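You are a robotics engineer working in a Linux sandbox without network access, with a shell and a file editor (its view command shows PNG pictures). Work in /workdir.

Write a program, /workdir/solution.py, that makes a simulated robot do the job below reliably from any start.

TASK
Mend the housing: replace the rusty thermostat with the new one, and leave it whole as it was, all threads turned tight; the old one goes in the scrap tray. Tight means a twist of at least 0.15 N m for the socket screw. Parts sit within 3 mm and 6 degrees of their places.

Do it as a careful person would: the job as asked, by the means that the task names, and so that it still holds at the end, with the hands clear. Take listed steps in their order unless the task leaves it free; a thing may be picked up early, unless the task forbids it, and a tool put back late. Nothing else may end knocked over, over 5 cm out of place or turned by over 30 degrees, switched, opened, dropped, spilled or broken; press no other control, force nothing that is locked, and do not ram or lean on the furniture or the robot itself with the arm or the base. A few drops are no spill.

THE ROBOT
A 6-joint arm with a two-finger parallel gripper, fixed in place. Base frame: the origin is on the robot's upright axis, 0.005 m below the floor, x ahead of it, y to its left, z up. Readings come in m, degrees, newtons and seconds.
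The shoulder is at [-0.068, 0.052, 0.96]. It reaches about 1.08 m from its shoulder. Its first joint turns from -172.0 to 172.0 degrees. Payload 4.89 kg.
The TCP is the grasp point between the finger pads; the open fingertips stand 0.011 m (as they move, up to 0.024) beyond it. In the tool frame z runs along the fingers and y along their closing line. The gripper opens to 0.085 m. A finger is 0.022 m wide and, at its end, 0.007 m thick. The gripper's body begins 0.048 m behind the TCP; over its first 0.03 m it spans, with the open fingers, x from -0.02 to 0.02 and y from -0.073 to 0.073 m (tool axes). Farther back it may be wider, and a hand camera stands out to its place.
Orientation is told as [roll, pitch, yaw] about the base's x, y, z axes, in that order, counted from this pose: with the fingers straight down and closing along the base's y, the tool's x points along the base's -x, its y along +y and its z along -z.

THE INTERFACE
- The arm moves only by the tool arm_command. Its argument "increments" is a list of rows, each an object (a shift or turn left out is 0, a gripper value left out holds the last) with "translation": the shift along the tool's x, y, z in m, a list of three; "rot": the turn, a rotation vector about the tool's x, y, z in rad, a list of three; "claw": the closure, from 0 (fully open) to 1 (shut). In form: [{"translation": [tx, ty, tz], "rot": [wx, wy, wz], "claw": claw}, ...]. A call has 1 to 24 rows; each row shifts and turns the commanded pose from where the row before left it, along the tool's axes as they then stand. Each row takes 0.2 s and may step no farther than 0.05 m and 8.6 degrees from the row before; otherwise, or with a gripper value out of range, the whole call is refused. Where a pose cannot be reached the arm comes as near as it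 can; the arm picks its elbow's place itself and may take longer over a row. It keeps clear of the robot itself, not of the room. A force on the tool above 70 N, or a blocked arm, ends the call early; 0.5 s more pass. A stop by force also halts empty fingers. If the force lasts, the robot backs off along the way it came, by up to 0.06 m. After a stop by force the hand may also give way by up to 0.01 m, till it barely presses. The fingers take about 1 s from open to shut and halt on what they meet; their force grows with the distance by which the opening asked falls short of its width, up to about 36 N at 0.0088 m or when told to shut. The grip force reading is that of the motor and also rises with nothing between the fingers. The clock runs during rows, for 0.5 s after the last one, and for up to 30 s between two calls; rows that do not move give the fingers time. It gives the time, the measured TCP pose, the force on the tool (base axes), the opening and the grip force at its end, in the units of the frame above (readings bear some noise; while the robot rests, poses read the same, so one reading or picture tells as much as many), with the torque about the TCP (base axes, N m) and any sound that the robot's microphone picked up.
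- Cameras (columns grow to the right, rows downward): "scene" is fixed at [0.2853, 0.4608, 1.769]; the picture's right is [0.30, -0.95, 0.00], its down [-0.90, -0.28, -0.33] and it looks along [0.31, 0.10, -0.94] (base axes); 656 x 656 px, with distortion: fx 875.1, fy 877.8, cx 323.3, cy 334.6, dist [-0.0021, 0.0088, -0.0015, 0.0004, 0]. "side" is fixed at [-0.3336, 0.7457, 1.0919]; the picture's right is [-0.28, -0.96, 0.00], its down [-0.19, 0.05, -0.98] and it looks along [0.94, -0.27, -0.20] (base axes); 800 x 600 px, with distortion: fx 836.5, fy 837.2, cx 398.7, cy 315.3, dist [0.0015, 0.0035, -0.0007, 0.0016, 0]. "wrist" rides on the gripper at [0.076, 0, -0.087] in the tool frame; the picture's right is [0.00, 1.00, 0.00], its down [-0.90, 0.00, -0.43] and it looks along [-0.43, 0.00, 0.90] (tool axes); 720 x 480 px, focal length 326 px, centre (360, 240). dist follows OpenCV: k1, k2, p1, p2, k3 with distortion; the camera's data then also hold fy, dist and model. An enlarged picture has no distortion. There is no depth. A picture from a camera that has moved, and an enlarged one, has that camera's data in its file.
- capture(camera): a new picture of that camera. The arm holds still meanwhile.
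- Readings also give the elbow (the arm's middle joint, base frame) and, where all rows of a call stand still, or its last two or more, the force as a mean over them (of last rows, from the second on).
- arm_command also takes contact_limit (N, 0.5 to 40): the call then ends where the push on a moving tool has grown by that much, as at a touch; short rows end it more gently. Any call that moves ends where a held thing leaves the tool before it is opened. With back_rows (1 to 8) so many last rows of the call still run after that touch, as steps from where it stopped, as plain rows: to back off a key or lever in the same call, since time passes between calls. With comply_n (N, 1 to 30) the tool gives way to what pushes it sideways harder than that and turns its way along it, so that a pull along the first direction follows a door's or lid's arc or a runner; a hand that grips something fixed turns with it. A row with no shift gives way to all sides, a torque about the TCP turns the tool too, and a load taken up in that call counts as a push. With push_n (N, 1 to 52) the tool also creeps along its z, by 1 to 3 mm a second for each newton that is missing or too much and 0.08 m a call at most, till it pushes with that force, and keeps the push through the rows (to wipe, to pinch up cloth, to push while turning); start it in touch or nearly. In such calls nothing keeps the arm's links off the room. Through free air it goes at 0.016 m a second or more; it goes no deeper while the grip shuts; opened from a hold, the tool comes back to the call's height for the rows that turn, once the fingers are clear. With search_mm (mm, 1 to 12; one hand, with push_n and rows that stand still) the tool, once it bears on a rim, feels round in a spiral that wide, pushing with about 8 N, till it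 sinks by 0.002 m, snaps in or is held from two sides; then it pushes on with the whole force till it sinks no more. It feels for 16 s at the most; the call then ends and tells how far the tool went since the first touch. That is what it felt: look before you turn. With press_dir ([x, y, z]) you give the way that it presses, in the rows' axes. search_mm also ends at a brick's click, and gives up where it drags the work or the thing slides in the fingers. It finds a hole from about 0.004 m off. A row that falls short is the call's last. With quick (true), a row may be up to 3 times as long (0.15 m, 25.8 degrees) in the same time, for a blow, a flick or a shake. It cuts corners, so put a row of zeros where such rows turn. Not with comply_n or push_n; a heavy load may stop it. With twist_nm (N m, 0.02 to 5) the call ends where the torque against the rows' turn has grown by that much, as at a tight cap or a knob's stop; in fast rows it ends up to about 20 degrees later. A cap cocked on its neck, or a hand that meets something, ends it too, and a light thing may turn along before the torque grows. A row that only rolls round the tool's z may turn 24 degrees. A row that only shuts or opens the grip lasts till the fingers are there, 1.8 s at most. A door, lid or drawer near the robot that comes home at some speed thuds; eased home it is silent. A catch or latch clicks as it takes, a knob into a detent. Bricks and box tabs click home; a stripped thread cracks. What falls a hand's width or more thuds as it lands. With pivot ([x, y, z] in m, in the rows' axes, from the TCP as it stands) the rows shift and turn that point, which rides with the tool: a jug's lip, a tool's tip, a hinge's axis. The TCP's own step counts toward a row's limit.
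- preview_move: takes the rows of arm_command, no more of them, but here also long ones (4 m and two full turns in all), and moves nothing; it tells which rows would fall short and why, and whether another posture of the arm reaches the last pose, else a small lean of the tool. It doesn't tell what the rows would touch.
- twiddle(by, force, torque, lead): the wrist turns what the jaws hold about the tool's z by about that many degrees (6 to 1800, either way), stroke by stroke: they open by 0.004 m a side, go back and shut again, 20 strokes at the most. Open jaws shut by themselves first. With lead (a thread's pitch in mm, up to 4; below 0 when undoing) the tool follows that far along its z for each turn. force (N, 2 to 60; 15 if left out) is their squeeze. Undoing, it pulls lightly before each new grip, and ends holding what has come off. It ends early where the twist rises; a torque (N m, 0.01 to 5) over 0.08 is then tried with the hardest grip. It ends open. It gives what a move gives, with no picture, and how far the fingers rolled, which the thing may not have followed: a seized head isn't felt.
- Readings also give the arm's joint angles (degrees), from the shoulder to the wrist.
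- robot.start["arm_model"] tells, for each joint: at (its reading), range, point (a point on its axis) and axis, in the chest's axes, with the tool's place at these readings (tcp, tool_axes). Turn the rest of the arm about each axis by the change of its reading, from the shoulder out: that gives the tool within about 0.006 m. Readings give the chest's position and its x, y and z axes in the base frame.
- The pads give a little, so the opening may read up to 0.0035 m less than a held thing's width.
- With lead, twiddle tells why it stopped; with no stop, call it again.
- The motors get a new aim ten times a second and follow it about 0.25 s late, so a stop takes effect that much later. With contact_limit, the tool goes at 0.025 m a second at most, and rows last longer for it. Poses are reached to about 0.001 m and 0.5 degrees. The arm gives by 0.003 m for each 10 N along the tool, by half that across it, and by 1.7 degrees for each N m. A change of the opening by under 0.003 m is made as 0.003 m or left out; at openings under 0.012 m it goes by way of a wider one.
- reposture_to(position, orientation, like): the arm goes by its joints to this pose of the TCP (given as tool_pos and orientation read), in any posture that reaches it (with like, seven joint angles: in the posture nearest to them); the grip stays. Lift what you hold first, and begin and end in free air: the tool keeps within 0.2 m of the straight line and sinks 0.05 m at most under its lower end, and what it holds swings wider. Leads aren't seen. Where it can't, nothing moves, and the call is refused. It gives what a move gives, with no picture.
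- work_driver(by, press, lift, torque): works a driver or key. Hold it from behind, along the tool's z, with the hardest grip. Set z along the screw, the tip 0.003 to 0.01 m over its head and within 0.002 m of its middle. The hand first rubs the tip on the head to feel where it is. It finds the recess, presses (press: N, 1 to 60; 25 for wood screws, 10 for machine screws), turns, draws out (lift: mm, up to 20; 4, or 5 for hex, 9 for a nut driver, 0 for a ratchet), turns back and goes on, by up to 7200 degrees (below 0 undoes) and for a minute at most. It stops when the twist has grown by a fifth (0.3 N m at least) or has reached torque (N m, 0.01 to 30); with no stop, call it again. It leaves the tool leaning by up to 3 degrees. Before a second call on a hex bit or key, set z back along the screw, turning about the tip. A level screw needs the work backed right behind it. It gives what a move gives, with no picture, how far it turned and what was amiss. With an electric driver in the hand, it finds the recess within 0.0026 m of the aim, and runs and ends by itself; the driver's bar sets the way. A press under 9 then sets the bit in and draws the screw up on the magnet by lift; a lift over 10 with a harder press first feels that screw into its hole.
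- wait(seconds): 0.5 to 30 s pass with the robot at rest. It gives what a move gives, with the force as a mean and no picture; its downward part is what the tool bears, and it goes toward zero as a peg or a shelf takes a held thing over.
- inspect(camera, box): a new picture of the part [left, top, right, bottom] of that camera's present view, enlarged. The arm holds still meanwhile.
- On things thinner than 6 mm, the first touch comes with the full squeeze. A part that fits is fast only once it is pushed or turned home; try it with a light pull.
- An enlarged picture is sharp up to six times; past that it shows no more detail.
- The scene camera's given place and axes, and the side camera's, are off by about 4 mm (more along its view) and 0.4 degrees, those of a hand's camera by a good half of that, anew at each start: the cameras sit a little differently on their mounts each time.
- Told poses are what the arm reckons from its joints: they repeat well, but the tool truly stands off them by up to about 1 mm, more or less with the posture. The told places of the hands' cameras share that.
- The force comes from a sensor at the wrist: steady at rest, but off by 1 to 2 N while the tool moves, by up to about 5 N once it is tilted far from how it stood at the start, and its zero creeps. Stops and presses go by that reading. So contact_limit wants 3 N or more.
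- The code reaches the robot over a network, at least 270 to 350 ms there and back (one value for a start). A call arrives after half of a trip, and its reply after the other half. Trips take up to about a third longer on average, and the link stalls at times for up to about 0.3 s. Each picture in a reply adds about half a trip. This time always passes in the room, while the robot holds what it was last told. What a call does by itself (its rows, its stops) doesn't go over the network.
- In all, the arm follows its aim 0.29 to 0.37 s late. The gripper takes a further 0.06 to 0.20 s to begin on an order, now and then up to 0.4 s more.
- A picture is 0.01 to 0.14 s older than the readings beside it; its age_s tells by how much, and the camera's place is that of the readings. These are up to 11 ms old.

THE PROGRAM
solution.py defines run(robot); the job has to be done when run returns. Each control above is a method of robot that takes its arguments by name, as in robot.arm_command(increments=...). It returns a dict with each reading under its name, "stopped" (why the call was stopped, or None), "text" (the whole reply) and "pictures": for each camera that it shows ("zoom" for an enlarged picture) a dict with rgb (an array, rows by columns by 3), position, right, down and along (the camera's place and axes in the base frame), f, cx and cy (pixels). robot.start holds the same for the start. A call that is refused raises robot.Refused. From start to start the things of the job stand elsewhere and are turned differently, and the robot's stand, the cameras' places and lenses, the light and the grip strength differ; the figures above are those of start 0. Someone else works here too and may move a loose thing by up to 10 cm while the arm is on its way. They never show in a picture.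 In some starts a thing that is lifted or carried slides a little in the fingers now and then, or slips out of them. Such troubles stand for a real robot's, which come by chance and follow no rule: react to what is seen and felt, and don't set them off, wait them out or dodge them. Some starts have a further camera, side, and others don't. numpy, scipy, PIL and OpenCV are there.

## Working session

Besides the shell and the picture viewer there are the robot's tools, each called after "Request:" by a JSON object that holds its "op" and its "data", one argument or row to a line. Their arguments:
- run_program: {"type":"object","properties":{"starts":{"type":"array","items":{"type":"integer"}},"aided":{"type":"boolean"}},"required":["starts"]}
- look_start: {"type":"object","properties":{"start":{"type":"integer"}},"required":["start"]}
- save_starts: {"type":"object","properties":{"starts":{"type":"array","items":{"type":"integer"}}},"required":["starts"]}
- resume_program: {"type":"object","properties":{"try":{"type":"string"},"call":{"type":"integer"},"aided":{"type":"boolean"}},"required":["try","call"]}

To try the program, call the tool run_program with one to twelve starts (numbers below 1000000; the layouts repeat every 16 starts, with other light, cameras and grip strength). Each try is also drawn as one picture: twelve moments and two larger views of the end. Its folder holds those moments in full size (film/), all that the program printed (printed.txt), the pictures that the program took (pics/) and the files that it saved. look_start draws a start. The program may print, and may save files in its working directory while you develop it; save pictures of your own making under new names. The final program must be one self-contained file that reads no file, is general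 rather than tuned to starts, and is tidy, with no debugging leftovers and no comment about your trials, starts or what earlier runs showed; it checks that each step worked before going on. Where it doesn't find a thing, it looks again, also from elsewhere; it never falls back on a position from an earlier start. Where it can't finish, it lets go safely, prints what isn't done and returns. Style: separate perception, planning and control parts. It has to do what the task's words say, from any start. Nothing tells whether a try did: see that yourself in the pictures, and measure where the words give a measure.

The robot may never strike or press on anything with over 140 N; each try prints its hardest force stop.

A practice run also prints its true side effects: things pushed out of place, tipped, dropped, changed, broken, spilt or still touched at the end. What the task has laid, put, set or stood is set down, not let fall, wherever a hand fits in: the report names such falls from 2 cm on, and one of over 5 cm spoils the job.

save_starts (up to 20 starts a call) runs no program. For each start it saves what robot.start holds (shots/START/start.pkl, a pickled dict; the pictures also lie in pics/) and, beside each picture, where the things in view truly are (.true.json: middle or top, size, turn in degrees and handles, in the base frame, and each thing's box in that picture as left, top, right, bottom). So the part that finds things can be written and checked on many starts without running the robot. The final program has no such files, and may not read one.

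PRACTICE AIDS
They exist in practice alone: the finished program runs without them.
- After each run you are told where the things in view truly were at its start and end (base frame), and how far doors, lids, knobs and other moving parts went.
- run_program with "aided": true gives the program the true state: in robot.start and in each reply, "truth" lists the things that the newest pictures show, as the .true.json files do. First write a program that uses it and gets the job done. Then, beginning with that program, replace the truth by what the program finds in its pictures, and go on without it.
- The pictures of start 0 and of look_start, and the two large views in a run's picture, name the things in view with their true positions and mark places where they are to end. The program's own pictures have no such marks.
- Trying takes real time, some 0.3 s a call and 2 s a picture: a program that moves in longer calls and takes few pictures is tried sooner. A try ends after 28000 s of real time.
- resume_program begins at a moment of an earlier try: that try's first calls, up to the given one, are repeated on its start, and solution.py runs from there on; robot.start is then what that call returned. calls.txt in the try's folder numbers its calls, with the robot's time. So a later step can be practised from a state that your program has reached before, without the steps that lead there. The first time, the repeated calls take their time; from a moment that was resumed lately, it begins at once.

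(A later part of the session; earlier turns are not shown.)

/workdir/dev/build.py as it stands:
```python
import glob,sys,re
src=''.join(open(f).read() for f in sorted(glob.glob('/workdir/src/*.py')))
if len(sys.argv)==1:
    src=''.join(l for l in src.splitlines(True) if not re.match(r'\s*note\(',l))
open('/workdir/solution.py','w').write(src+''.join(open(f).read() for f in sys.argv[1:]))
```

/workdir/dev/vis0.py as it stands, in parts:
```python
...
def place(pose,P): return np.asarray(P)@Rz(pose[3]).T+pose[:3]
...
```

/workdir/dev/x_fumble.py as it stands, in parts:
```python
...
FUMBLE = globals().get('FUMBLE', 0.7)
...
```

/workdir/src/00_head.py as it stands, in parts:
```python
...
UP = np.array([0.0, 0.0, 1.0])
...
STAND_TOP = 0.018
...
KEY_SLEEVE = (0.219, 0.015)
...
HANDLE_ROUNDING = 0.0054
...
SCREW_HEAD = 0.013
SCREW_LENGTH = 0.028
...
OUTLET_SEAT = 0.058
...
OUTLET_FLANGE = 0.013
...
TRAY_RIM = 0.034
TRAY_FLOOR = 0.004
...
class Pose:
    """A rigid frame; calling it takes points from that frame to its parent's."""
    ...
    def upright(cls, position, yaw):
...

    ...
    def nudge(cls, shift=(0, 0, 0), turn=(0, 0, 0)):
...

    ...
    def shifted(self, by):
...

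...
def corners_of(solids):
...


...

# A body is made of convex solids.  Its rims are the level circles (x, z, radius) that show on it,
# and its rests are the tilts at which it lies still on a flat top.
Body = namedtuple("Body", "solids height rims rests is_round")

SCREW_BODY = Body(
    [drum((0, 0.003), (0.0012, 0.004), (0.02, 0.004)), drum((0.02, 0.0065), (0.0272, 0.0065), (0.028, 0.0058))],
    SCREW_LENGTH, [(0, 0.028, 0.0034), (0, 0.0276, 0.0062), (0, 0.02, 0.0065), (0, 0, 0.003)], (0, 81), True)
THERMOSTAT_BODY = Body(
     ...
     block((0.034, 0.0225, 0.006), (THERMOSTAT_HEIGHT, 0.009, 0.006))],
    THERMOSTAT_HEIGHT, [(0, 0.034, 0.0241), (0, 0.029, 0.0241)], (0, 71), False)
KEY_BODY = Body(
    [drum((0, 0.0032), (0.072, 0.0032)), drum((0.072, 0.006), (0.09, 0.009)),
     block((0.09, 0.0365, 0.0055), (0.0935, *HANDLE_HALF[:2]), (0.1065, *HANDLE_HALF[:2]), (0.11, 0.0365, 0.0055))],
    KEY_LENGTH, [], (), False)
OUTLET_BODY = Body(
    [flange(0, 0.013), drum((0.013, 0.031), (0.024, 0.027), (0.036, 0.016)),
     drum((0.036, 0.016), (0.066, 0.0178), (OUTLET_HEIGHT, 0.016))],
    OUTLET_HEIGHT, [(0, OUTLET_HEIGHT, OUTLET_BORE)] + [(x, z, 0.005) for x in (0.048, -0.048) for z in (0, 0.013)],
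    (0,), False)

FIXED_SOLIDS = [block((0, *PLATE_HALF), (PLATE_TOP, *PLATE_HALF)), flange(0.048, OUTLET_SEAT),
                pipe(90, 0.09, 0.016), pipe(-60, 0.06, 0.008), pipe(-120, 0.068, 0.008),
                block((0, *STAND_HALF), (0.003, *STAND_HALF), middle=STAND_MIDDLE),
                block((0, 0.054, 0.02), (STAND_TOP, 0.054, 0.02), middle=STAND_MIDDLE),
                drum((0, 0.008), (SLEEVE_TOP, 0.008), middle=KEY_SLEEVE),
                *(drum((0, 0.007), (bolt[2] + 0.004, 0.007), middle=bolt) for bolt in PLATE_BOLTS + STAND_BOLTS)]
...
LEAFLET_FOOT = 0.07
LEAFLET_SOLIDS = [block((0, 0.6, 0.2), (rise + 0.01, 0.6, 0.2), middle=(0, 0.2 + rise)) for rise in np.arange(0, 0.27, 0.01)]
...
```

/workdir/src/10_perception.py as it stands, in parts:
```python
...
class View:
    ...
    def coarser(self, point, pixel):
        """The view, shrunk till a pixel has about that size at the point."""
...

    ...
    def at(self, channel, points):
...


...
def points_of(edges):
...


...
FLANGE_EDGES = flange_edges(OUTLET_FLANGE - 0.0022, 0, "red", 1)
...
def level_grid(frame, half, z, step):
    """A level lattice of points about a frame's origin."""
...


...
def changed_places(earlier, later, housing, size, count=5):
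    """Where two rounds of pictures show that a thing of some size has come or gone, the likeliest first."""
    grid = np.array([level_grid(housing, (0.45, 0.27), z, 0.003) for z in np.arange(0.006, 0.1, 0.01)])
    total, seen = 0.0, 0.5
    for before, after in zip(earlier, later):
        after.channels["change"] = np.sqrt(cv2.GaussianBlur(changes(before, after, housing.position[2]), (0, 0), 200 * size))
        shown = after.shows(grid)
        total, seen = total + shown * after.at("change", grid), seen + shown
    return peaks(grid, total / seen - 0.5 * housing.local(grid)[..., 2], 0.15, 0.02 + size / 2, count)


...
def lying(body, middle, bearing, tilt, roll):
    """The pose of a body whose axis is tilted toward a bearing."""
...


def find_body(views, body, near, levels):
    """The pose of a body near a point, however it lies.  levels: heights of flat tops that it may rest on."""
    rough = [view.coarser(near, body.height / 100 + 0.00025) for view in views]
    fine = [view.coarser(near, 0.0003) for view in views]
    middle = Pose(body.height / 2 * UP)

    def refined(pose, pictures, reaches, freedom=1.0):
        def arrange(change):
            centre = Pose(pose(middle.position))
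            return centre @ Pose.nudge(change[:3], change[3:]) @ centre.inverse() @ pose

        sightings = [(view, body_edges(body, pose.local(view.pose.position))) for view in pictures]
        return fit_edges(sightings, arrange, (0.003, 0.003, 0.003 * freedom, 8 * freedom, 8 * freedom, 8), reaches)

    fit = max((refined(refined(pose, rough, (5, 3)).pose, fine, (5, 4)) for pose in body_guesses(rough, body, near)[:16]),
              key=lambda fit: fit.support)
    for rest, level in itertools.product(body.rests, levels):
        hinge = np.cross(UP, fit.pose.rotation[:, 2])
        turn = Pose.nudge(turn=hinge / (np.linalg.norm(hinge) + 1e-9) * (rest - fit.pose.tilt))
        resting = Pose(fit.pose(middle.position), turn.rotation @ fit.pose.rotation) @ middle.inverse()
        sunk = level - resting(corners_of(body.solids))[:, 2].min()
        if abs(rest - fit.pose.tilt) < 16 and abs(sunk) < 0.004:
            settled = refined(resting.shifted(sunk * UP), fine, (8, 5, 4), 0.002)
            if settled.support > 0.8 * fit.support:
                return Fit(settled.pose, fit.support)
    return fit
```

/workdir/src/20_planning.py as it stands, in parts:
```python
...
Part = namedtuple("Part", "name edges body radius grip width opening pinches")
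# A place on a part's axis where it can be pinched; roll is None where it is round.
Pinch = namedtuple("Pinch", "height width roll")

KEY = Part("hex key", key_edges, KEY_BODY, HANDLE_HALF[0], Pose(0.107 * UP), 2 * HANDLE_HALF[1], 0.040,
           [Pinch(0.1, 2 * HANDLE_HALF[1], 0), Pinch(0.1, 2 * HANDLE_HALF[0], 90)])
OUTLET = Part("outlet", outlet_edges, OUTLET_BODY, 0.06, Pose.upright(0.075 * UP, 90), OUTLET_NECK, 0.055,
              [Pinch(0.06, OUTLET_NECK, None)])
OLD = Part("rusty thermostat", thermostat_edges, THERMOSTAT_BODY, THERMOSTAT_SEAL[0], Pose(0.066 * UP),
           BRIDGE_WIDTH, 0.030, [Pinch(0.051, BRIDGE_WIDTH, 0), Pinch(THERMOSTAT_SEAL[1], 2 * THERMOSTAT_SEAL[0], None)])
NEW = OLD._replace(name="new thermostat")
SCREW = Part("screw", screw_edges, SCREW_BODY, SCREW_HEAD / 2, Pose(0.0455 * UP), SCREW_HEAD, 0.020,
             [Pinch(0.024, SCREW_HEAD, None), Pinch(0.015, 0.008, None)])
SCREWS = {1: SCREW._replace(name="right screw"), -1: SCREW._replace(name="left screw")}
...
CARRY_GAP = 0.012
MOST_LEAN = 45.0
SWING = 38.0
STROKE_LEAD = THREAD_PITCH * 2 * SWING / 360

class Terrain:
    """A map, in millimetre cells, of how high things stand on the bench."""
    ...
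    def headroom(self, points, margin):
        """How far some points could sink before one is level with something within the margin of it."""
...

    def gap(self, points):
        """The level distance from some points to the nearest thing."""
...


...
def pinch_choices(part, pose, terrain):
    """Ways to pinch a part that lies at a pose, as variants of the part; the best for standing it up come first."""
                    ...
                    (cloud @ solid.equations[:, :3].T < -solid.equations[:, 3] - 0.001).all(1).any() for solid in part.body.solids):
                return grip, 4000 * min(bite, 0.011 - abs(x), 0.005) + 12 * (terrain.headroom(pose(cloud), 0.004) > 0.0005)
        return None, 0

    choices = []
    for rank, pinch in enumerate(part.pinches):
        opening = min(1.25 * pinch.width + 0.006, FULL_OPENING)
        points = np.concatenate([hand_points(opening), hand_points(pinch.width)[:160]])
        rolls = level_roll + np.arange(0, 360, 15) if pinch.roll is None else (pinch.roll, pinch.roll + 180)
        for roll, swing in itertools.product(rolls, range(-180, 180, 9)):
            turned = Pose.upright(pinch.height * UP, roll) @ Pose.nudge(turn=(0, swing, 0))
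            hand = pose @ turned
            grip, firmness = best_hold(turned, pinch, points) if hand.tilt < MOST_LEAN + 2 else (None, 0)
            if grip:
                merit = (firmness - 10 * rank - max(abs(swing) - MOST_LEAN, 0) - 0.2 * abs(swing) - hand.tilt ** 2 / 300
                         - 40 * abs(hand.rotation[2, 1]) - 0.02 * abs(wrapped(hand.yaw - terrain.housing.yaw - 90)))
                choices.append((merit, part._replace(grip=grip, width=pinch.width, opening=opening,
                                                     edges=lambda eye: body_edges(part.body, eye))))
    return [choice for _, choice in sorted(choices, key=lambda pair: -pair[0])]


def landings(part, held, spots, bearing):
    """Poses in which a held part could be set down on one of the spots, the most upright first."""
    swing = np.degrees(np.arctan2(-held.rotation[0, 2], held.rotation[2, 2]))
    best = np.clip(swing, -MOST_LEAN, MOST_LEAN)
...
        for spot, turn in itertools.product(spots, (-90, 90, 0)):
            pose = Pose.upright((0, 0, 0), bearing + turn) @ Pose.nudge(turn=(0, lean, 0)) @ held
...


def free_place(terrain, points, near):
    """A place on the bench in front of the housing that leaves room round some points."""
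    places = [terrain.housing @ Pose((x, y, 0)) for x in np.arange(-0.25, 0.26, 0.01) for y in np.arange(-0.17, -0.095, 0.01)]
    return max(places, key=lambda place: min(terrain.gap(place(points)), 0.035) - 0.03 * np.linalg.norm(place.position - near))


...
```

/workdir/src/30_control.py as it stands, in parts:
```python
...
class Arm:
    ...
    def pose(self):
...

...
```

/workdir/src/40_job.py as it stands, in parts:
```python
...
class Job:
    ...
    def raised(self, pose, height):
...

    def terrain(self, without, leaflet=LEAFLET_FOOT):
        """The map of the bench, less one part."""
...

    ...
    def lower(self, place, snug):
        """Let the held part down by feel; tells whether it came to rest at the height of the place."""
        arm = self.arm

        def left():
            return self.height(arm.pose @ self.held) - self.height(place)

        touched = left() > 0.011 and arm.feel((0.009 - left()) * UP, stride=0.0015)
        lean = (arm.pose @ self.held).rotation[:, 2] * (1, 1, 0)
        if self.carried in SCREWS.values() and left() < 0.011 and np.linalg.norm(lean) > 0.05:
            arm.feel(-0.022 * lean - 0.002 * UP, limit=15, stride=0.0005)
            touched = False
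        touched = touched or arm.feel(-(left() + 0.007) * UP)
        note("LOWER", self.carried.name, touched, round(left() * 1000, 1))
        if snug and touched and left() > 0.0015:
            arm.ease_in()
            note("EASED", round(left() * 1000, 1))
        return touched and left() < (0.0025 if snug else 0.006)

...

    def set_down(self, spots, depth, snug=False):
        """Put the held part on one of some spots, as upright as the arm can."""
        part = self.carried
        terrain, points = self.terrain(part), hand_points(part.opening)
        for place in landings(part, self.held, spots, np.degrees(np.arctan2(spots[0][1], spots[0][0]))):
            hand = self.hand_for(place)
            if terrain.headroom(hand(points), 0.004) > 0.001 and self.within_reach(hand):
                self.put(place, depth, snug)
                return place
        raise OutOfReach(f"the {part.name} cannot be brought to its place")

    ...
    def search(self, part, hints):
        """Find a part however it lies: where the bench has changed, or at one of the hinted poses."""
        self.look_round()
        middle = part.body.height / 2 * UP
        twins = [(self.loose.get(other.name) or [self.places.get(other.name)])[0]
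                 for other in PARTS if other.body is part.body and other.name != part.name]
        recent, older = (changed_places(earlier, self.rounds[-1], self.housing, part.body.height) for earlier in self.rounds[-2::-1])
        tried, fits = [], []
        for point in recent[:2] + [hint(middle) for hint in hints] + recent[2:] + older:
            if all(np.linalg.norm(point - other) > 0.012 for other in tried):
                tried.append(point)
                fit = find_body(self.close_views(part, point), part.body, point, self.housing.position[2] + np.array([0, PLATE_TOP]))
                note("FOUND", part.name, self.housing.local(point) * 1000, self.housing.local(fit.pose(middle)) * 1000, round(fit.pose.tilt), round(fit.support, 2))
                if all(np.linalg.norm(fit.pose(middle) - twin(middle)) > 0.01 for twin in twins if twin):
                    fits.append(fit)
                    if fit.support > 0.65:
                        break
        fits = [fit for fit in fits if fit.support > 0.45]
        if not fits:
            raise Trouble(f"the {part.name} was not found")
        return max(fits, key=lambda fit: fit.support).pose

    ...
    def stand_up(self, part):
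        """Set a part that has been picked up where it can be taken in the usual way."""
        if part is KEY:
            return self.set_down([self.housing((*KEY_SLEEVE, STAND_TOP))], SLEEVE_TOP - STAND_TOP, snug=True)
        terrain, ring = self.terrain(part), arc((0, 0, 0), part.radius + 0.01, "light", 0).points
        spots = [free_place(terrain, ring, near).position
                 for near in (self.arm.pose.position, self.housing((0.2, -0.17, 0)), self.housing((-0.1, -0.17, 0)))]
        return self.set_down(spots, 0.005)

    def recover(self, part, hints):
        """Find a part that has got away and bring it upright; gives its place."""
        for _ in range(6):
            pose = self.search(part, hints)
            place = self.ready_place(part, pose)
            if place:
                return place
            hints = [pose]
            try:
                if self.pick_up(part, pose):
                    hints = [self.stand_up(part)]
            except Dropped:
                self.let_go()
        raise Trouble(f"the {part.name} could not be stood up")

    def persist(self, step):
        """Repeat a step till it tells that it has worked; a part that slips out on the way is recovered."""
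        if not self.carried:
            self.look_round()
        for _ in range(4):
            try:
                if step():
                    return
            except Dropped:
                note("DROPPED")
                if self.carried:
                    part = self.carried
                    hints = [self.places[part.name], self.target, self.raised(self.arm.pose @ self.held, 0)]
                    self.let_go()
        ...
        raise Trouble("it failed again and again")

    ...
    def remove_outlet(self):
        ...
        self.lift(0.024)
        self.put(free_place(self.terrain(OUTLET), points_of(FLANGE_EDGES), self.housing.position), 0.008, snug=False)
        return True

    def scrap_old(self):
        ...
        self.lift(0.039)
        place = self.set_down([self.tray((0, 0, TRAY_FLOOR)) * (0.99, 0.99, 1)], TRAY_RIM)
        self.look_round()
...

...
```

View /workdir/pics/m.png

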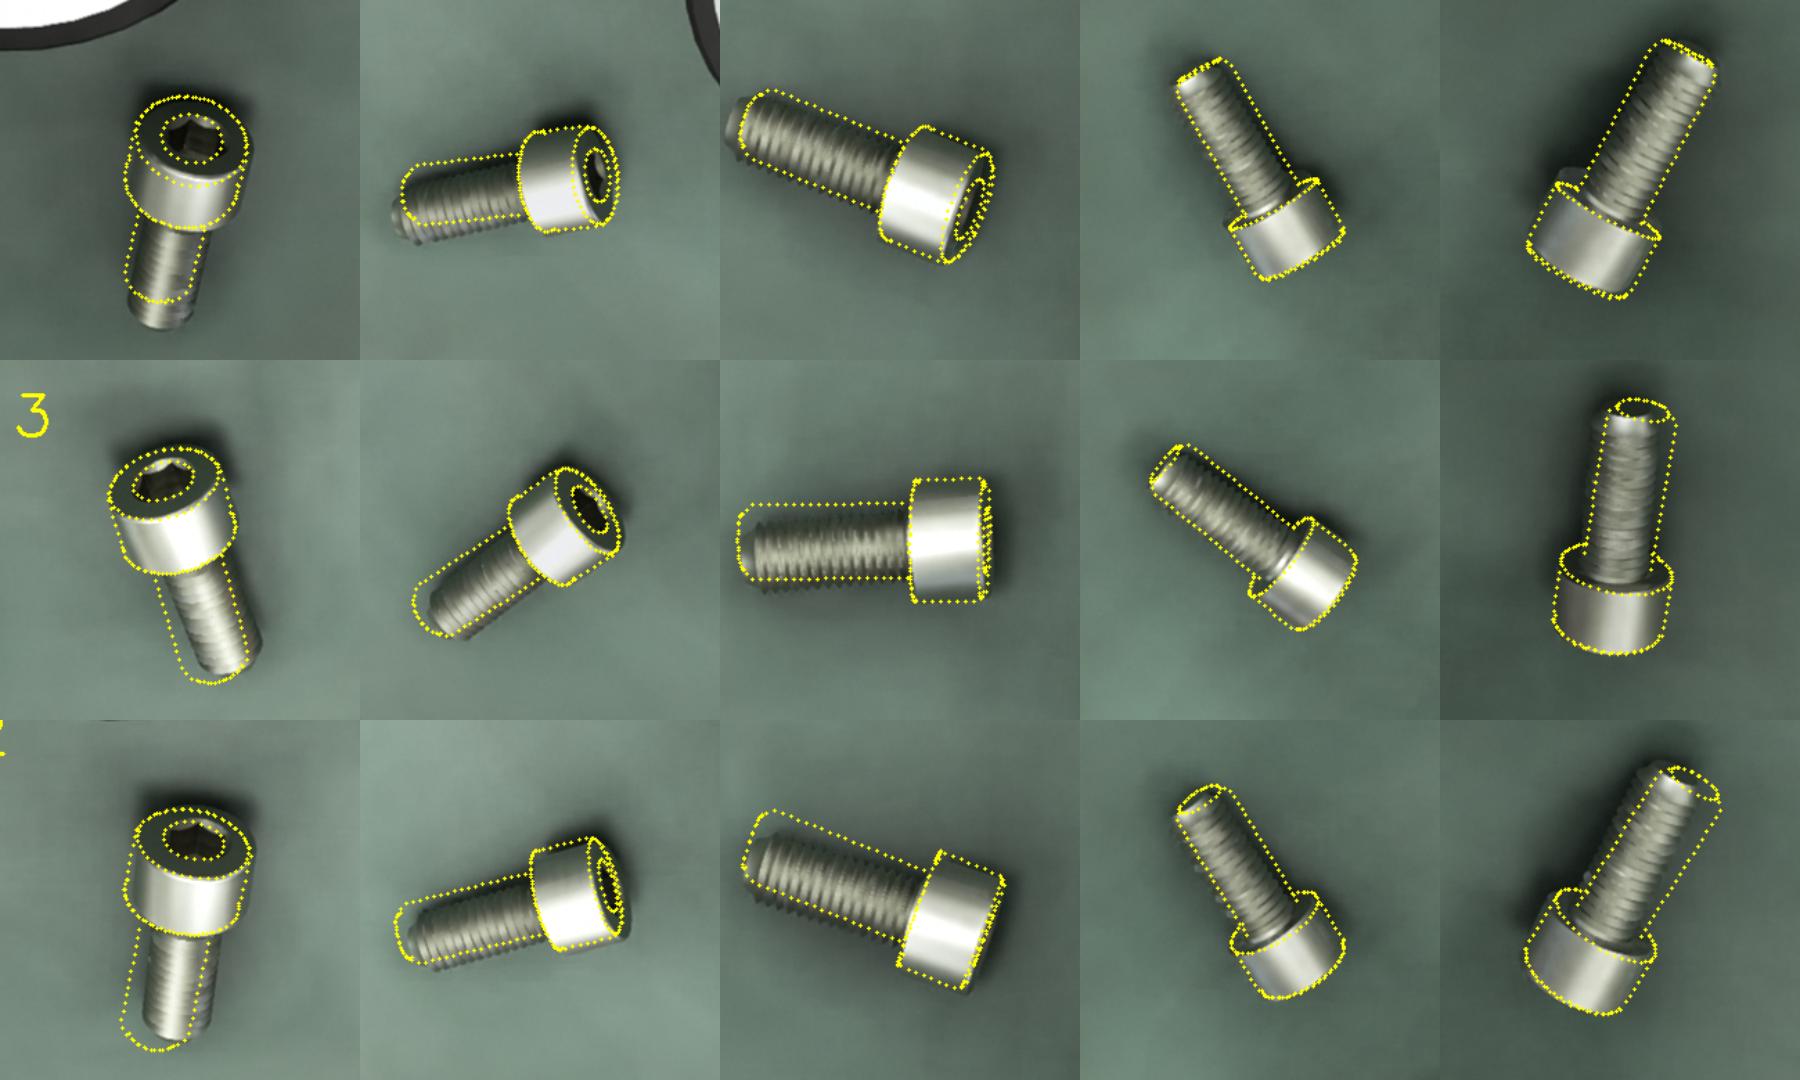

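```bash
cd /workdir && python3 - <<'EOF'
p='/workdir/src/10_perception.py'
s=open(p).read()
s=s.replace("fine, (8, 5, 4), 0.002)\n            if settled.support > 0.8 * fit.support:","fine, (10, 6), 0.002)\n            if settled.support > 0.45 * fit.support:")
open(p,'w').write(s)
EOF
python3 dev/t_fall.py '020*' screw true; python3 dev/t_fall.py 018 screw true; python3 dev/t_fall.py 018 therm true;  python3 dev/t_fall.py 018 outlet true; grep -E "^(=====|[A-Z]{4,})" runs/020_start20/log.txt | awk '/^===== 3/{s=1} s' | grep -vE "^FOUND.* 0\.[0-4][0-9]?$" | sed -E 's/ +/ /g; s/ screw//' | tr '\n' '|' | cut -c1-2200
```

```text
0 e=1.2,0.5 t81/81 s=0.48 | 13 e=2.2,0.5 t81/81 s=0.46 | 22 e=1.3,0.5 t81/81 s=0.45 | 32 e=1.4,0.5 t81/80 s=0.49 | 42 e=1.7,0.5 t81/80 s=0.47 | 54 e=0.2,0.5 t81/81 s=0.51 | 61 e=0.7,-0.7 t1/0 s=0.64 | 105 e=0.4,-0.3 t0/0 s=0.85 | 108 e=0.2,-1.2 t1/0 s=0.57 | 114 e=0.9,-0.5 t3/0 s=0.64 | 119 e=1.6,0.6 t81/81 s=0.50
0 e=0.7,0.4 t0/0 s=0.77 | 1 e=1.1,0.9 t81/81 s=0.44 | 4 e=1.9,0.5 t81/81 s=0.57 | 5 e=0.8,-0.4 t0/0 s=0.70 | 8 e=0.7,1.7 t81/81 s=0.48 | 9 e=0.4,0.6 t54/56 s=0.65 | 13 e=1.3,-0.1 t2/0 s=0.64 | 14 e=0.5,-0.7 t55/56 s=0.62 | 19 e=0.5,-0.2 t0/0 s=0.68 | 20 e=0.5,-0.4 t1/0 s=0.75 | 24 e=1.5,0.7 t81/81 s=0.51 | 25 e=0.8,0.7 t81/81 s=0.37 | 29 e=0.3,-0.2 t1/0 s=0.75 | 30 e=0.4,0.7 t81/81 s=0.68 | 33 e=1.9,1.0 t81/81 s=0.61 | 37 e=0.4,0.6 t0/0 s=0.79 | 38 e=1.2,0.5 t81/81 s=0.51 | 41 e=2.1,-0.2 t81/81 s=0.47 | 42 e=1.1,-0.2 t81/81 s=0.49
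6 e=0.3,0.5 t2/0 s=0.61 | 11 e=0.3,0.9 t71/71 s=0.59 | 17 e=0.3,-0.5 t71/71 s=0.61 | 22 e=1.1,0.1 t71/71 s=0.52 | 26 e=0.7,-0.3 t131/132 s=0.66 | 27 e=0.4,-1.0 t0/0 s=0.94 | 31 e=0.7,-0.0 t71/71 s=0.58 | 34 e=0.3,0.6 t129/127 s=0.59 | 39 e=0.7,-0.1 t0/0 s=0.90 | 44 e=0.4,-0.8 t71/71 s=0.64 | 45 e=1.0,-0.8 t0/0 s=0.95
2 e=0.3,-0.3 t0/0 s=0.44 | 10 e=0.4,0.6 t0/0 s=0.44 | 15 e=0.5,-0.8 t0/0 s=0.41 | 21 e=0.5,-0.2 t0/0 s=0.56 | 43 e=0.3,-0.1 t0/0 s=0.50
===== 3 take the left out|LIFT -1 -0.2|FUMBLE left [ 57.95 -35.29 70.6 ]|DROPPED|FOUND left [ 51. -42. 6.] [ 72.13 -52.9 0.15] 8 0.63|FOUND left [147. 15. 39.] [179.14 16.39 18.4 ] 10 0.64|FOUND left [ 58.02 -35.24 14. ] [ 73.7 -54.32 0.04] 10 0.62|FOUND left [ 27. -57. 56.] [ 19.46 -38.11 30.72] 107 0.51|FOUND left [-87. 243. 96.] [-92.3 216.33 69.6 ] 24 0.61|FOUND left [177. 15. 26.] [178.59 16.41 17.95] 7 0.6|SEEN left [-0.47 -0.43 -0.58] -0.0 0.1|FOUND left [ 51. -42. 6.] [ 72.05 -52.97 0.05] 8 0.61|FOUND left [177. 18. 26.] [178.52 15.74 18.16] 6 0.55|SEEN left [-0.91 0.29 0.96] -0.0 0.11|FOUND left [ 51. -42. 6.] [ 74.02 -53.1 -0.04] 6 0.64|FOUND left [180. 18. 26.] [177.21 16.22 18.05] 3 0.55|SEEN left [-0.61 -0.21 0.31] -0.1 0.12|FOUND left [ 51. -42. 6.] [ 74.04 -53.27 -0.17] 6 0.62|FOUND left [180. 18. 26.] [177.72 16.92 18.29] 7 0.59|SEEN left [-1.07 -0.39 1.54] 0.0 0.15|FOUND left [ 51. -42. 6.] [ 72.18 -52.92 -0.11] 7 0.61|FOUND left [177. 18. 26.] [177.91 16.65 17.96] 6 0.6|SEEN left [-0.67 -0.27 -0.22] -0.1 0.1|
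```

```bash
cd /workdir && python3 - <<'EOF'
p='/workdir/src/10_perception.py'
s=open(p).read()
s=s.replace("view.coarser(near, 0.0003)","view.coarser(near, body.height / 200 + 0.00016)")
s=s.replace("level_grid(housing, (0.45, 0.27), z, 0.003)","level_grid(housing @ Pose((0, -0.04, 0)), (0.42, 0.23), z, 0.003)")
open(p,'w').write(s)
p='/workdir/src/20_planning.py'
s=open(p).read()
s=s.replace('''    best = np.clip(swing, -MOST_LEAN, MOST_LEAN)
    for lean in sorted((best + step for step in range(-88, 89, 8) if abs(best + step) <= MOST_LEAN), key=lambda a: abs(a - swing)):''','''    most = MOST_LEAN + 9
    leans = np.clip(swing, -most, most) + np.arange(-108, 109, 6)
    for lean in sorted(leans[np.abs(leans) <= most], key=lambda lean: abs(lean - swing)):''')
s=s.replace("def free_place(terrain, points, near):","def free_place(terrain, points, room, near):").replace("min(terrain.gap(place(points)), 0.035)","min(terrain.gap(place(points)), room)").replace("np.arange(-0.17, -0.095, 0.01)","np.arange(-0.16, -0.105, 0.01)")
open(p,'w').write(s)
p='/workdir/src/40_job.py'
s=open(p).read()
s=s.replace("points_of(FLANGE_EDGES), self.housing.position)","points_of(FLANGE_EDGES), 0.035, self.housing.position)")
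a=s.index("        terrain, ring = "); b=s.index("    def recover(")
s=s[:a]+'''        return self.set_down(free_place(self.terrain(part), [(0, 0, 0)], 0.11, self.arm.pose.position).position, 0.005)

'''+s[b:]
s=s.replace("self.set_down([self.housing((*KEY_SLEEVE, STAND_TOP))],","self.set_down(self.housing((*KEY_SLEEVE, STAND_TOP)),")
s=s.replace("self.set_down([self.tray((0, 0, TRAY_FLOOR)) * (0.99, 0.99, 1)], TRAY_RIM)","self.set_down(self.tray((0, 0, TRAY_FLOOR)) * (0.99, 0.99, 1), TRAY_RIM)")
s=s.replace("def set_down(self, spots,","def set_down(self, spot,").replace("on one of some spots,","on a spot,")
s=s.replace("landings(part, self.held, spots, np.degrees(np.arctan2(spots[0][1], spots[0][0])))","landings(part, self.held, spot)")
s=s.replace("if fit.support > 0.65:\n                        break","if fit.support > 0.43:\n                        break").replace("if fit.support > 0.45]","if fit.support > 0.33]")
s=s.replace("hints = [self.places[part.name], self.target, self.raised(self.arm.pose @ self.held, 0)]","hints = [self.places[part.name], self.target]")
open(p,'w').write(s)
p='/workdir/src/20_planning.py'
s=open(p).read()
s=s.replace("def landings(part, held, spots, bearing):","def landings(part, held, spot):").replace("on one of the spots,","on a spot,")
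s=s.replace("    most = MOST_LEAN + 9\n","    bearing, most = np.degrees(np.arctan2(spot[1], spot[0])), MOST_LEAN + 9\n").replace("for spot, turn in itertools.product(spots, (-90, 90, 0)):","for turn in (-90, 90, 0):")
open(p,'w').write(s)
EOF
python3 dev/build.py dev/hook.py dev/x_fumble.py
```

```text
(no output)
```

Request:
{"op": "run_program", "data": {
  "starts": [37,20,25,38],
  "aided": true
}}

```text
start 37: the program ran to its end; ended at 2940 s after 1462 calls; force stops 0; side effects: th outlet on the floor; picture: runs/021_start37/film.png
truly, at the start (base frame, m): new thermostat middle [0.553, 0.582, 0.772], turned -50.0 degrees; water outlet middle [0.62, 0.647, 0.838], turned -47.0 degrees; socket screw middle [0.587, 0.682, 0.809], turned -47.0 degrees; socket screw middle [0.652, 0.611, 0.809], turned -47.0 degrees; rusty thermostat middle [0.62, 0.646, 0.796], turned -47.0 degrees; scrap top [0.535, 0.791, 0.748], turned -38.0 degrees
truly, at the end (base frame, m): new thermostat middle [0.553, 0.582, 0.772], turned -50.0 degrees; water outlet middle [-0.175, 0.94, 0.04], turned -27.0 degrees; socket screw middle [0.731, 0.548, 0.762], turned 162.0 degrees; socket screw middle [0.751, 0.526, 0.762], turned 52.0 degrees; rusty thermostat middle [0.62, 0.646, 0.796], turned -47.0 degrees; scrap top [0.535, 0.791, 0.748], turned -38.0 degrees; scrap tray middle [0.535, 0.791, 0.761], turned -38.0 degrees; hex key middle [0.779, 0.496, 0.817], turned 43.0 degrees; leaflet middle [0.865, 0.796, 0.876], turned -60.0 degrees
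Not done: lift the outlet off: the outlet could not be gripped

start 20: the program ran to its end; ended at 2694 s after 1170 calls; force stops 0; side effects: none; picture: runs/021_start20/film.png
truly, at the start (base frame, m): new thermostat middle [0.495, 0.503, 0.769], turned 59.0 degrees; water outlet middle [0.533, 0.608, 0.835], turned -46.0 degrees; socket screw middle [0.5, 0.643, 0.806], turned -46.0 degrees; socket screw middle [0.566, 0.573, 0.806], turned -46.0 degrees; scrap top [0.339, 0.745, 0.745], turned -79.0 degrees; hex key middle [0.695, 0.46, 0.814], turned -46.0 degrees
truly, at the end (base frame, m): new thermostat middle [0.533, 0.609, 0.793], turned -46.0 degrees; water outlet middle [0.533, 0.608, 0.835], turned -46.0 degrees; socket screw middle [0.5, 0.643, 0.806], turned -42.0 degrees; socket screw middle [0.566, 0.573, 0.806], turned -78.0 degrees; rusty thermostat middle [0.335, 0.738, 0.773], turned 155.0 degrees; scrap top [0.339, 0.745, 0.745], turned -79.0 degrees; hex key middle [0.695, 0.461, 0.814], turned -46.0 degrees; scrap tray middle [0.339, 0.745, 0.758], turned -79.0 degrees; leaflet middle [0.634, 0.88, 0.873], turned -33.0 degrees
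solution.py:346: RuntimeWarning: invalid value encountered in sqrt
  out = lift + out / np.linalg.norm(out) * np.sqrt(HANDLE_ROUNDING ** 2 - lift @ lift)
Done.

start 25: the program ran to its end; ended at 247 s after 103 calls; force stops 0; side effects: none; picture: runs/021_start25/film.png
truly, at the start (base frame, m): new thermostat middle [0.474, 0.558, 0.771], turned -17.0 degrees; water outlet middle [0.469, 0.698, 0.836], turned -43.0 degrees; socket screw middle [0.434, 0.731, 0.807], turned -43.0 degrees; socket screw middle [0.504, 0.666, 0.807], turned -43.0 degrees; rusty thermostat middle [0.469, 0.698, 0.795], turned -43.0 degrees; scrap top [0.353, 0.83, 0.746], turned -31.0 degrees
truly, at the end (base frame, m): new thermostat middle [0.474, 0.558, 0.771], turned -17.0 degrees; water outlet middle [0.469, 0.698, 0.836], turned -43.0 degrees; socket screw middle [0.434, 0.731, 0.807], turned -43.0 degrees; socket screw middle [0.49, 0.623, 0.755], turned 88.0 degrees; rusty thermostat middle [0.469, 0.698, 0.795], turned -43.0 degrees; scrap top [0.353, 0.83, 0.746], turned -31.0 degrees; hex key middle [0.638, 0.56, 0.815], turned 47.0 degrees; leaflet middle [0.676, 0.809, 0.875], turned -38.0 degrees; scrap tray middle [0.353, 0.83, 0.76], turned -31.0 degrees
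Not done: take the right screw out: the right screw lies where the hand cannot get at it

start 38: the program ran to its end; ended at 1505 s after 559 calls; force stops 0; side effects: none; picture: runs/021_start38/film.png
truly, at the start (base frame, m): new thermostat middle [0.449, 0.563, 0.76], turned 110.0 degrees; water outlet middle [0.424, 0.729, 0.825], turned -42.0 degrees; socket screw middle [0.388, 0.761, 0.796], turned -42.0 degrees; socket screw middle [0.46, 0.697, 0.796], turned -42.0 degrees; rusty thermostat middle [0.424, 0.729, 0.784], turned -42.0 degrees; scrap top [0.263, 0.885, 0.735], turned -57.0 degrees
truly, at the end (base frame, m): new thermostat middle [0.424, 0.728, 0.784], turned 141.0 degrees; water outlet middle [0.424, 0.728, 0.825], turned -42.0 degrees; socket screw middle [0.388, 0.761, 0.796], turned -37.0 degrees; socket screw middle [0.46, 0.697, 0.796], turned -178.0 degrees; rusty thermostat middle [0.26, 0.879, 0.764], turned -16.0 degrees; scrap top [0.263, 0.885, 0.735], turned -57.0 degrees; hex key middle [0.598, 0.592, 0.805], turned -42.0 degrees; scrap tray middle [0.263, 0.885, 0.749], turned -57.0 degrees; leaflet middle [0.584, 0.987, 0.864], turned -59.0 degrees
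Done.
```

```bash
cd /workdir && cat > dev/rec.sh <<'EOF'
#!/bin/bash
# compact story of the recoveries
for r in "$@"; do echo "--- $r"; grep -E "^(=====|[A-Z]{4,})" runs/$r/log.txt | grep -vE "${SKIP:-^(HELD|LIFT|TIGHT)}" | sed -E 's/^FOUND.* (0\.[0-2][0-9]?|0\.3[0-2]?)$/f/; s/^FOUND [a-z ]*\[[^]]*\]/F/; s/^SEEN [a-z ]*\[[^]]*\] [^ ]*/S/; s/^LOWER [a-z ]*/L /; s/^(PINCH [^ ]*) \[[^]]*\]/\1/; s/ +/ /g; s/\[ /[/; s/^===== ([0-9]+).*/#\1/; s/ thermostat//; s/ screw//; s/hex //; /^(F |FUMBLE)/s/\.[0-9]*([] ])/\1/g' | tr '\n' '|'; echo; done
EOF
chmod +x dev/rec.sh; dev/rec.sh 021_start37 021_start20 021_start25 021_start38
```

```text
--- 021_start37
#0|#1|S 1.0|#2|FUMBLE right [93 -30 20]|DROPPED|F [99 -14 5] 81 0.5|PINCH 0.013 63 hand 18 11 6 0|L True -0.7|f|F [165 -134 5] 81 0.49|PINCH 0.013 45 hand 36 165 35 0|L True -0.1|F [173 -126 5] 81 0.34|F [174 -126 5] 81 0.51|PINCH 0.013 63 hand 18 111 30 0|L True 0.5|F [178 -141 13] 0 0.85|S 0.85|L True 0.9|#3|FUMBLE left [45 -41 71]|DROPPED|F [65 -111 5] 81 0.49|PINCH 0.013 45 hand 36 134 29 0|L True -2.0|f|F [142 -159 5] 81 0.5|PINCH 0.013 45 hand 36 183 36 0|L True 0.3|F [156 -160 14 ] 0 0.81|S 0.73|L True 0.4|#4|S 0.76|FUMBLE outlet [-82 -53 70]|DROPPED|F [0 -0 82] 3 0.44|S 0.32|f|f|f|f|f|F [1 -1 80 ] 6 0.36|f|f|f|f|S 0.24|f|f|f|F [0 -1 82] 4 0.43|f|f|f|f|S 0.27|f|f|f|F [0 -1 82] 3 0.42|f|f|f|f|S 0.3|f|f|f|F [1 -1 80] 6 0.36|f|f|f|f|S 0.29|
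--- 021_start20
#0|#1|S 1.0|#2|L True 0.6|#3|FUMBLE left [134 7 30 ]|DROPPED|F [102 -9 14 ] 0 0.85|S 0.68|L True -0.4|#4|S 0.78|L True 0.0|#5|S 0.64|FUMBLE rusty [-163 -61 45 ]|DROPPED|F [-110 -71 25] 71 0.71|PINCH 0.055 45 hand 26 157 71 0|L True -0.3|f|F [179 -139 28 ] 0 0.9|S 0.75|L True 0.2|#6|S 0.78|FUMBLE new [-10 -50 69 ]|DROPPED|F [5 -103 25] 71 0.6|PINCH 0.055 36 hand 42 64 51 0|L True -0.6|f|F [150 -159 28 ] 0 0.83|S 0.79|L True 0.6|S 0.79|#7|S 0.82|L True -0.0|S 0.83|#8|S 0.49|FUMBLE left [25 -51 80 ]|DROPPED|F [29 -109 5] 81 0.5|PINCH 0.013 72 hand 9 84 20 0|L True -0.9|f|F [147 -143 5] 81 0.54|PINCH 0.013 45 hand 36 19 38 0|L True 1.0|F [167 -138 14] 17 0.49|PINCH 0.013 0 hand 17 168 330 0|L True 1.4|f|f|F [170 -139 14 ] 0 0.81|S 0.92|L True 0.1|#9|#10|S 0.51|FUMBLE right [93 -45 25 ]|DROPPED|F [107 -59 14 ] 0 0.83|S 0.85|L True 0.4|#11|#12|S 1.0|FUMBLE key [47 -52 47 ]|DROPPED|F [57 -161 9] 90 0.83|PINCH 0.0798 45 hand 45 179 20 0|L True 0.3|f|F [53 -199 -15] 106 0.34|F [217 15 72] 2 0.77|S 0.98|#13|#14|FUMBLE key [219 14 57]|DROPPED|F [206 74 9] 90 0.73|PINCH 0.0798 72 hand 18 194 20 6|L True 26.2|EASED 25.0|L True 26.0|EASED 24.1|L True 25.7|EASED 23.9|L True 26.3|EASED -11.6|F [349 -15 9] 90 0.84|PINCH 0.0798 45 hand 45 165 19 0|L True 26.2|EASED -0.2|f|F [221 14 72] 3 0.58|S 1.0|L True 0.2|#15|
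--- 021_start25
#0|#1|S 1.0|#2|FUMBLE right [83 -23 43]|DROPPED|F [66 -41 13] 81 0.64|
--- 021_start38
#0|#1|S 1.0|#2|FUMBLE right [158 6 45]|DROPPED|F [100 81 5] 81 0.52|PINCH 0.008 63 hand 18 98 13 0|L True 0.6|F [-236 -164 5] 81 0.45|PINCH 0.013 45 hand 36 36 38 0|L True -3.0|F [-248 -159 14 ] 0 0.82|S 0.7|L True 0.7|#3|L True -0.3|#4|S 0.77|L True 0.4|#5|S 0.62|L True -0.8|#6|S 0.77|L True 5.4|EASED 0.4|S 0.8|#7|S 0.57|FUMBLE outlet [-0 -114 29]|DROPPED|F [0 -136 36 ] 0 0.53|S 0.82|L True 0.4|S 0.77|#8|S 0.45|L True 0.3|#9|#10|S 0.52|L True -0.1|#11|#12|S 0.85|#13|#14|L True -0.4|#15|
```

```bash
cd /workdir && python3 - <<'EOF'
p='/workdir/src/00_head.py'
s=open(p).read()
s=s.replace('''# A body is made of convex solids.  Its rims are the level circles (x, z, radius) that show on it,
# and its rests are the tilts at which it lies still on a flat top.
Body = namedtuple("Body", "solids height rims rests is_round")''','''# A body is made of convex solids.  Its rims are the level circles (x, z, radius) that show on it.
# Let go at a tilt of less than steady, it stands; else it comes to rest at a tilt of toppled.
Body = namedtuple("Body", "solids height rims steady toppled is_round")''')
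s=s.replace("(0, 81), True)","10, 81, True)").replace("(0, 71), False)","22, 71, False)").replace("[], (), False)","[], 1, 90, False)").replace("    (0,), False)","    35, 108, False)")
open(p,'w').write(s)
p='/workdir/src/10_perception.py'
s=open(p).read()
s=s.replace("itertools.product(body.rests, levels)","itertools.product((0, body.toppled), levels)").replace("abs(rest - fit.pose.tilt) < 16","abs(rest - fit.pose.tilt) * body.height < 0.6")
s=s.replace("np.sqrt(HANDLE_ROUNDING ** 2 - lift @ lift)","np.sqrt(max(HANDLE_ROUNDING ** 2 - lift @ lift, 0))")
open(p,'w').write(s)
p='/workdir/src/20_planning.py'
s=open(p).read()
s=s.replace('''# A place on a part's axis where it can be pinched; roll is None where it is round.
Pinch = namedtuple("Pinch", "height width roll")''','''# A place on a part's axis where it can be pinched.  The closing line is rolled about that axis
# (None where any roll will do) and slanted toward it.
Pinch = namedtuple("Pinch", "height width roll slant", defaults=[None, 0])''')
s=s.replace("OUTLET_NECK, None)","OUTLET_NECK)").replace("THERMOSTAT_SEAL[0], None)","THERMOSTAT_SEAL[0])")
s=s.replace("[Pinch(0.024, SCREW_HEAD, None), Pinch(0.015, 0.008, None)]","[Pinch(0.024, SCREW_HEAD), Pinch(0.013, 0.008), Pinch(0.014, SCREW_LENGTH + 0.001, None, 81)]")
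old=s[s.index("        rolls = level_roll"):s.index("            hand = pose @ turned")]
s=s.replace(old,'''        rolls = level_roll + np.arange(0, 360 if pinch.slant else 180, 15) if pinch.roll is None else [pinch.roll]
        for roll, swing, side in itertools.product(rolls, range(-180, 180, 9), (0, 180)):
            turned = Pose.upright(pinch.height * UP, roll) @ Pose(
                rotation=Rotation.from_euler("XYZ", (pinch.slant, swing, side), degrees=True).as_matrix())
''')
s=s.replace("max(abs(swing) - MOST_LEAN, 0) - 0.2 * abs(swing)","max(grip.tilt - MOST_LEAN, 0) - 0.2 * grip.tilt")
old=s[s.index("def landings"):s.index("def free_place")]
s=s.replace(old,'''def can_stand(part, held):
    """Whether the hand can lean far enough to stand a held part on its foot."""
    return held.tilt < LANDING_LEAN + part.body.steady


def landings(part, held, spot):
    """Poses in which to set a held part on a spot, the best first: on its foot if that can be, else on its side."""
    axis = held.rotation[:, 2]
    wanted = np.degrees(np.arctan2(-axis[0], axis[2]))
    lengthwise = abs(axis[1]) > 0.7
    if not lengthwise and not can_stand(part, held):
        wanted -= np.sign(wanted) * part.body.toppled
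    leans = np.clip(wanted, -LANDING_LEAN, LANDING_LEAN) + np.arange(-108, 109, 6)
    for lean in sorted(leans[np.abs(leans) <= LANDING_LEAN], key=lambda lean: abs(lean - wanted)):
        for turn in (0, -90, 90) if lengthwise else (-90, 90, 0):
            pose = Pose.upright((0, 0, 0), np.degrees(np.arctan2(spot[1], spot[0])) + turn) @ Pose.nudge(turn=(0, lean, 0)) @ held
            yield pose.shifted(spot - (*pose(part.body.height / 2 * UP)[:2], pose(corners_of(part.body.solids))[:, 2].min()))


''')
s=s.replace("MOST_LEAN = 45.0\n","MOST_LEAN = 45.0\nLANDING_LEAN = 54.0\n").replace("MOST_LEAN","PINCH_LEAN")
open(p,'w').write(s)
p='/workdir/src/40_job.py'
s=open(p).read()
s=s.replace("        if part is KEY:\n            return self.set_down","        if part is KEY and can_stand(part, self.held):\n            return self.set_down")
s=s.replace("return touched and left() < (0.0025 if snug else 0.006)","return touched and -0.008 < left() < (0.0025 if snug else 0.006)")
s=s.replace('''other.name != part.name]
''','''other.name != part.name]
        twins += [self.at(0, 0, OUTLET_SEAT - OUTLET_FLANGE)] * (part is OUTLET)
''').replace("twin(middle)) > 0.01 for","twin(middle)) > 0.007 for")
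s=s.replace("if terrain.headroom(hand(points), 0.004) > 0.001 and","if terrain.headroom(hand(points), 0.004) > -0.002 and")
open(p,'w').write(s)
EOF
python3 - <<'EOF'
exec(open('/workdir/dev/lib.py').read())
H=Pose.upright((0.669,0.618,0.736),-52)
T=Terrain(H,[(H,FIXED_SOLIDS),(H@Pose((0,LEAFLET_FOOT,0)),LEAFLET_SOLIDS),(H@Pose((0,0,.058)),OUTLET_BODY.solids),(H@Pose.upright((.219,.015,.018),90),KEY_BODY.solids)])
for x,y,z in ((66,-41,8),(70,-20,8),(72,0,8),(50,-40,8),(5,-57,8),(100,0,0),(122,15,0),(20,-75,0)):
  r=[]
  for az in range(0,360,45):
    pose=H@lying(SCREW_BODY,(x/1e3,y/1e3,z/1e3+.0056),az,81,0)
    C=pinch_choices(SCREW,pose,T)
    r.append(f'{C[0].width*1000:.0f}/{C[0].grip.tilt:.0f}' if C else '-')
  print(x,y,r)
EOF
```

```text
66 -41 ['-', '29/81', '13/99', '13/81', '29/83', '29/81', '8/45', '8/45']
70 -20 ['13/45', '13/63', '-', '13/81', '8/81', '29/81', '13/45', '13/45']
72 0 ['13/45', '13/45', '29/81', '29/81', '8/81', '29/81', '29/81', '13/45']
50 -40 ['13/45', '-', '-', '-', '-', '29/87', '-', '13/90']
5 -57 ['-', '-', '8/90', '-', '-', '13/45', '13/45', '-']
100 0 ['13/63', '13/63', '29/81', '8/81', '8/63', '8/81', '29/81', '13/63']
122 15 ['8/63', '-', '29/81', '-', '13/72', '-', '29/81', '-']
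20 -75 ['29/81', '-', '8/72', '-', '29/81', '13/45', '13/45', '13/45']
```

```bash
cd /workdir && python3 dev/build.py dev/hook.py && du -sh runs && df -h . | tail -1
```

```text
2.2G	runs
/dev/vda        252G  3.7G   78G   5% /
```

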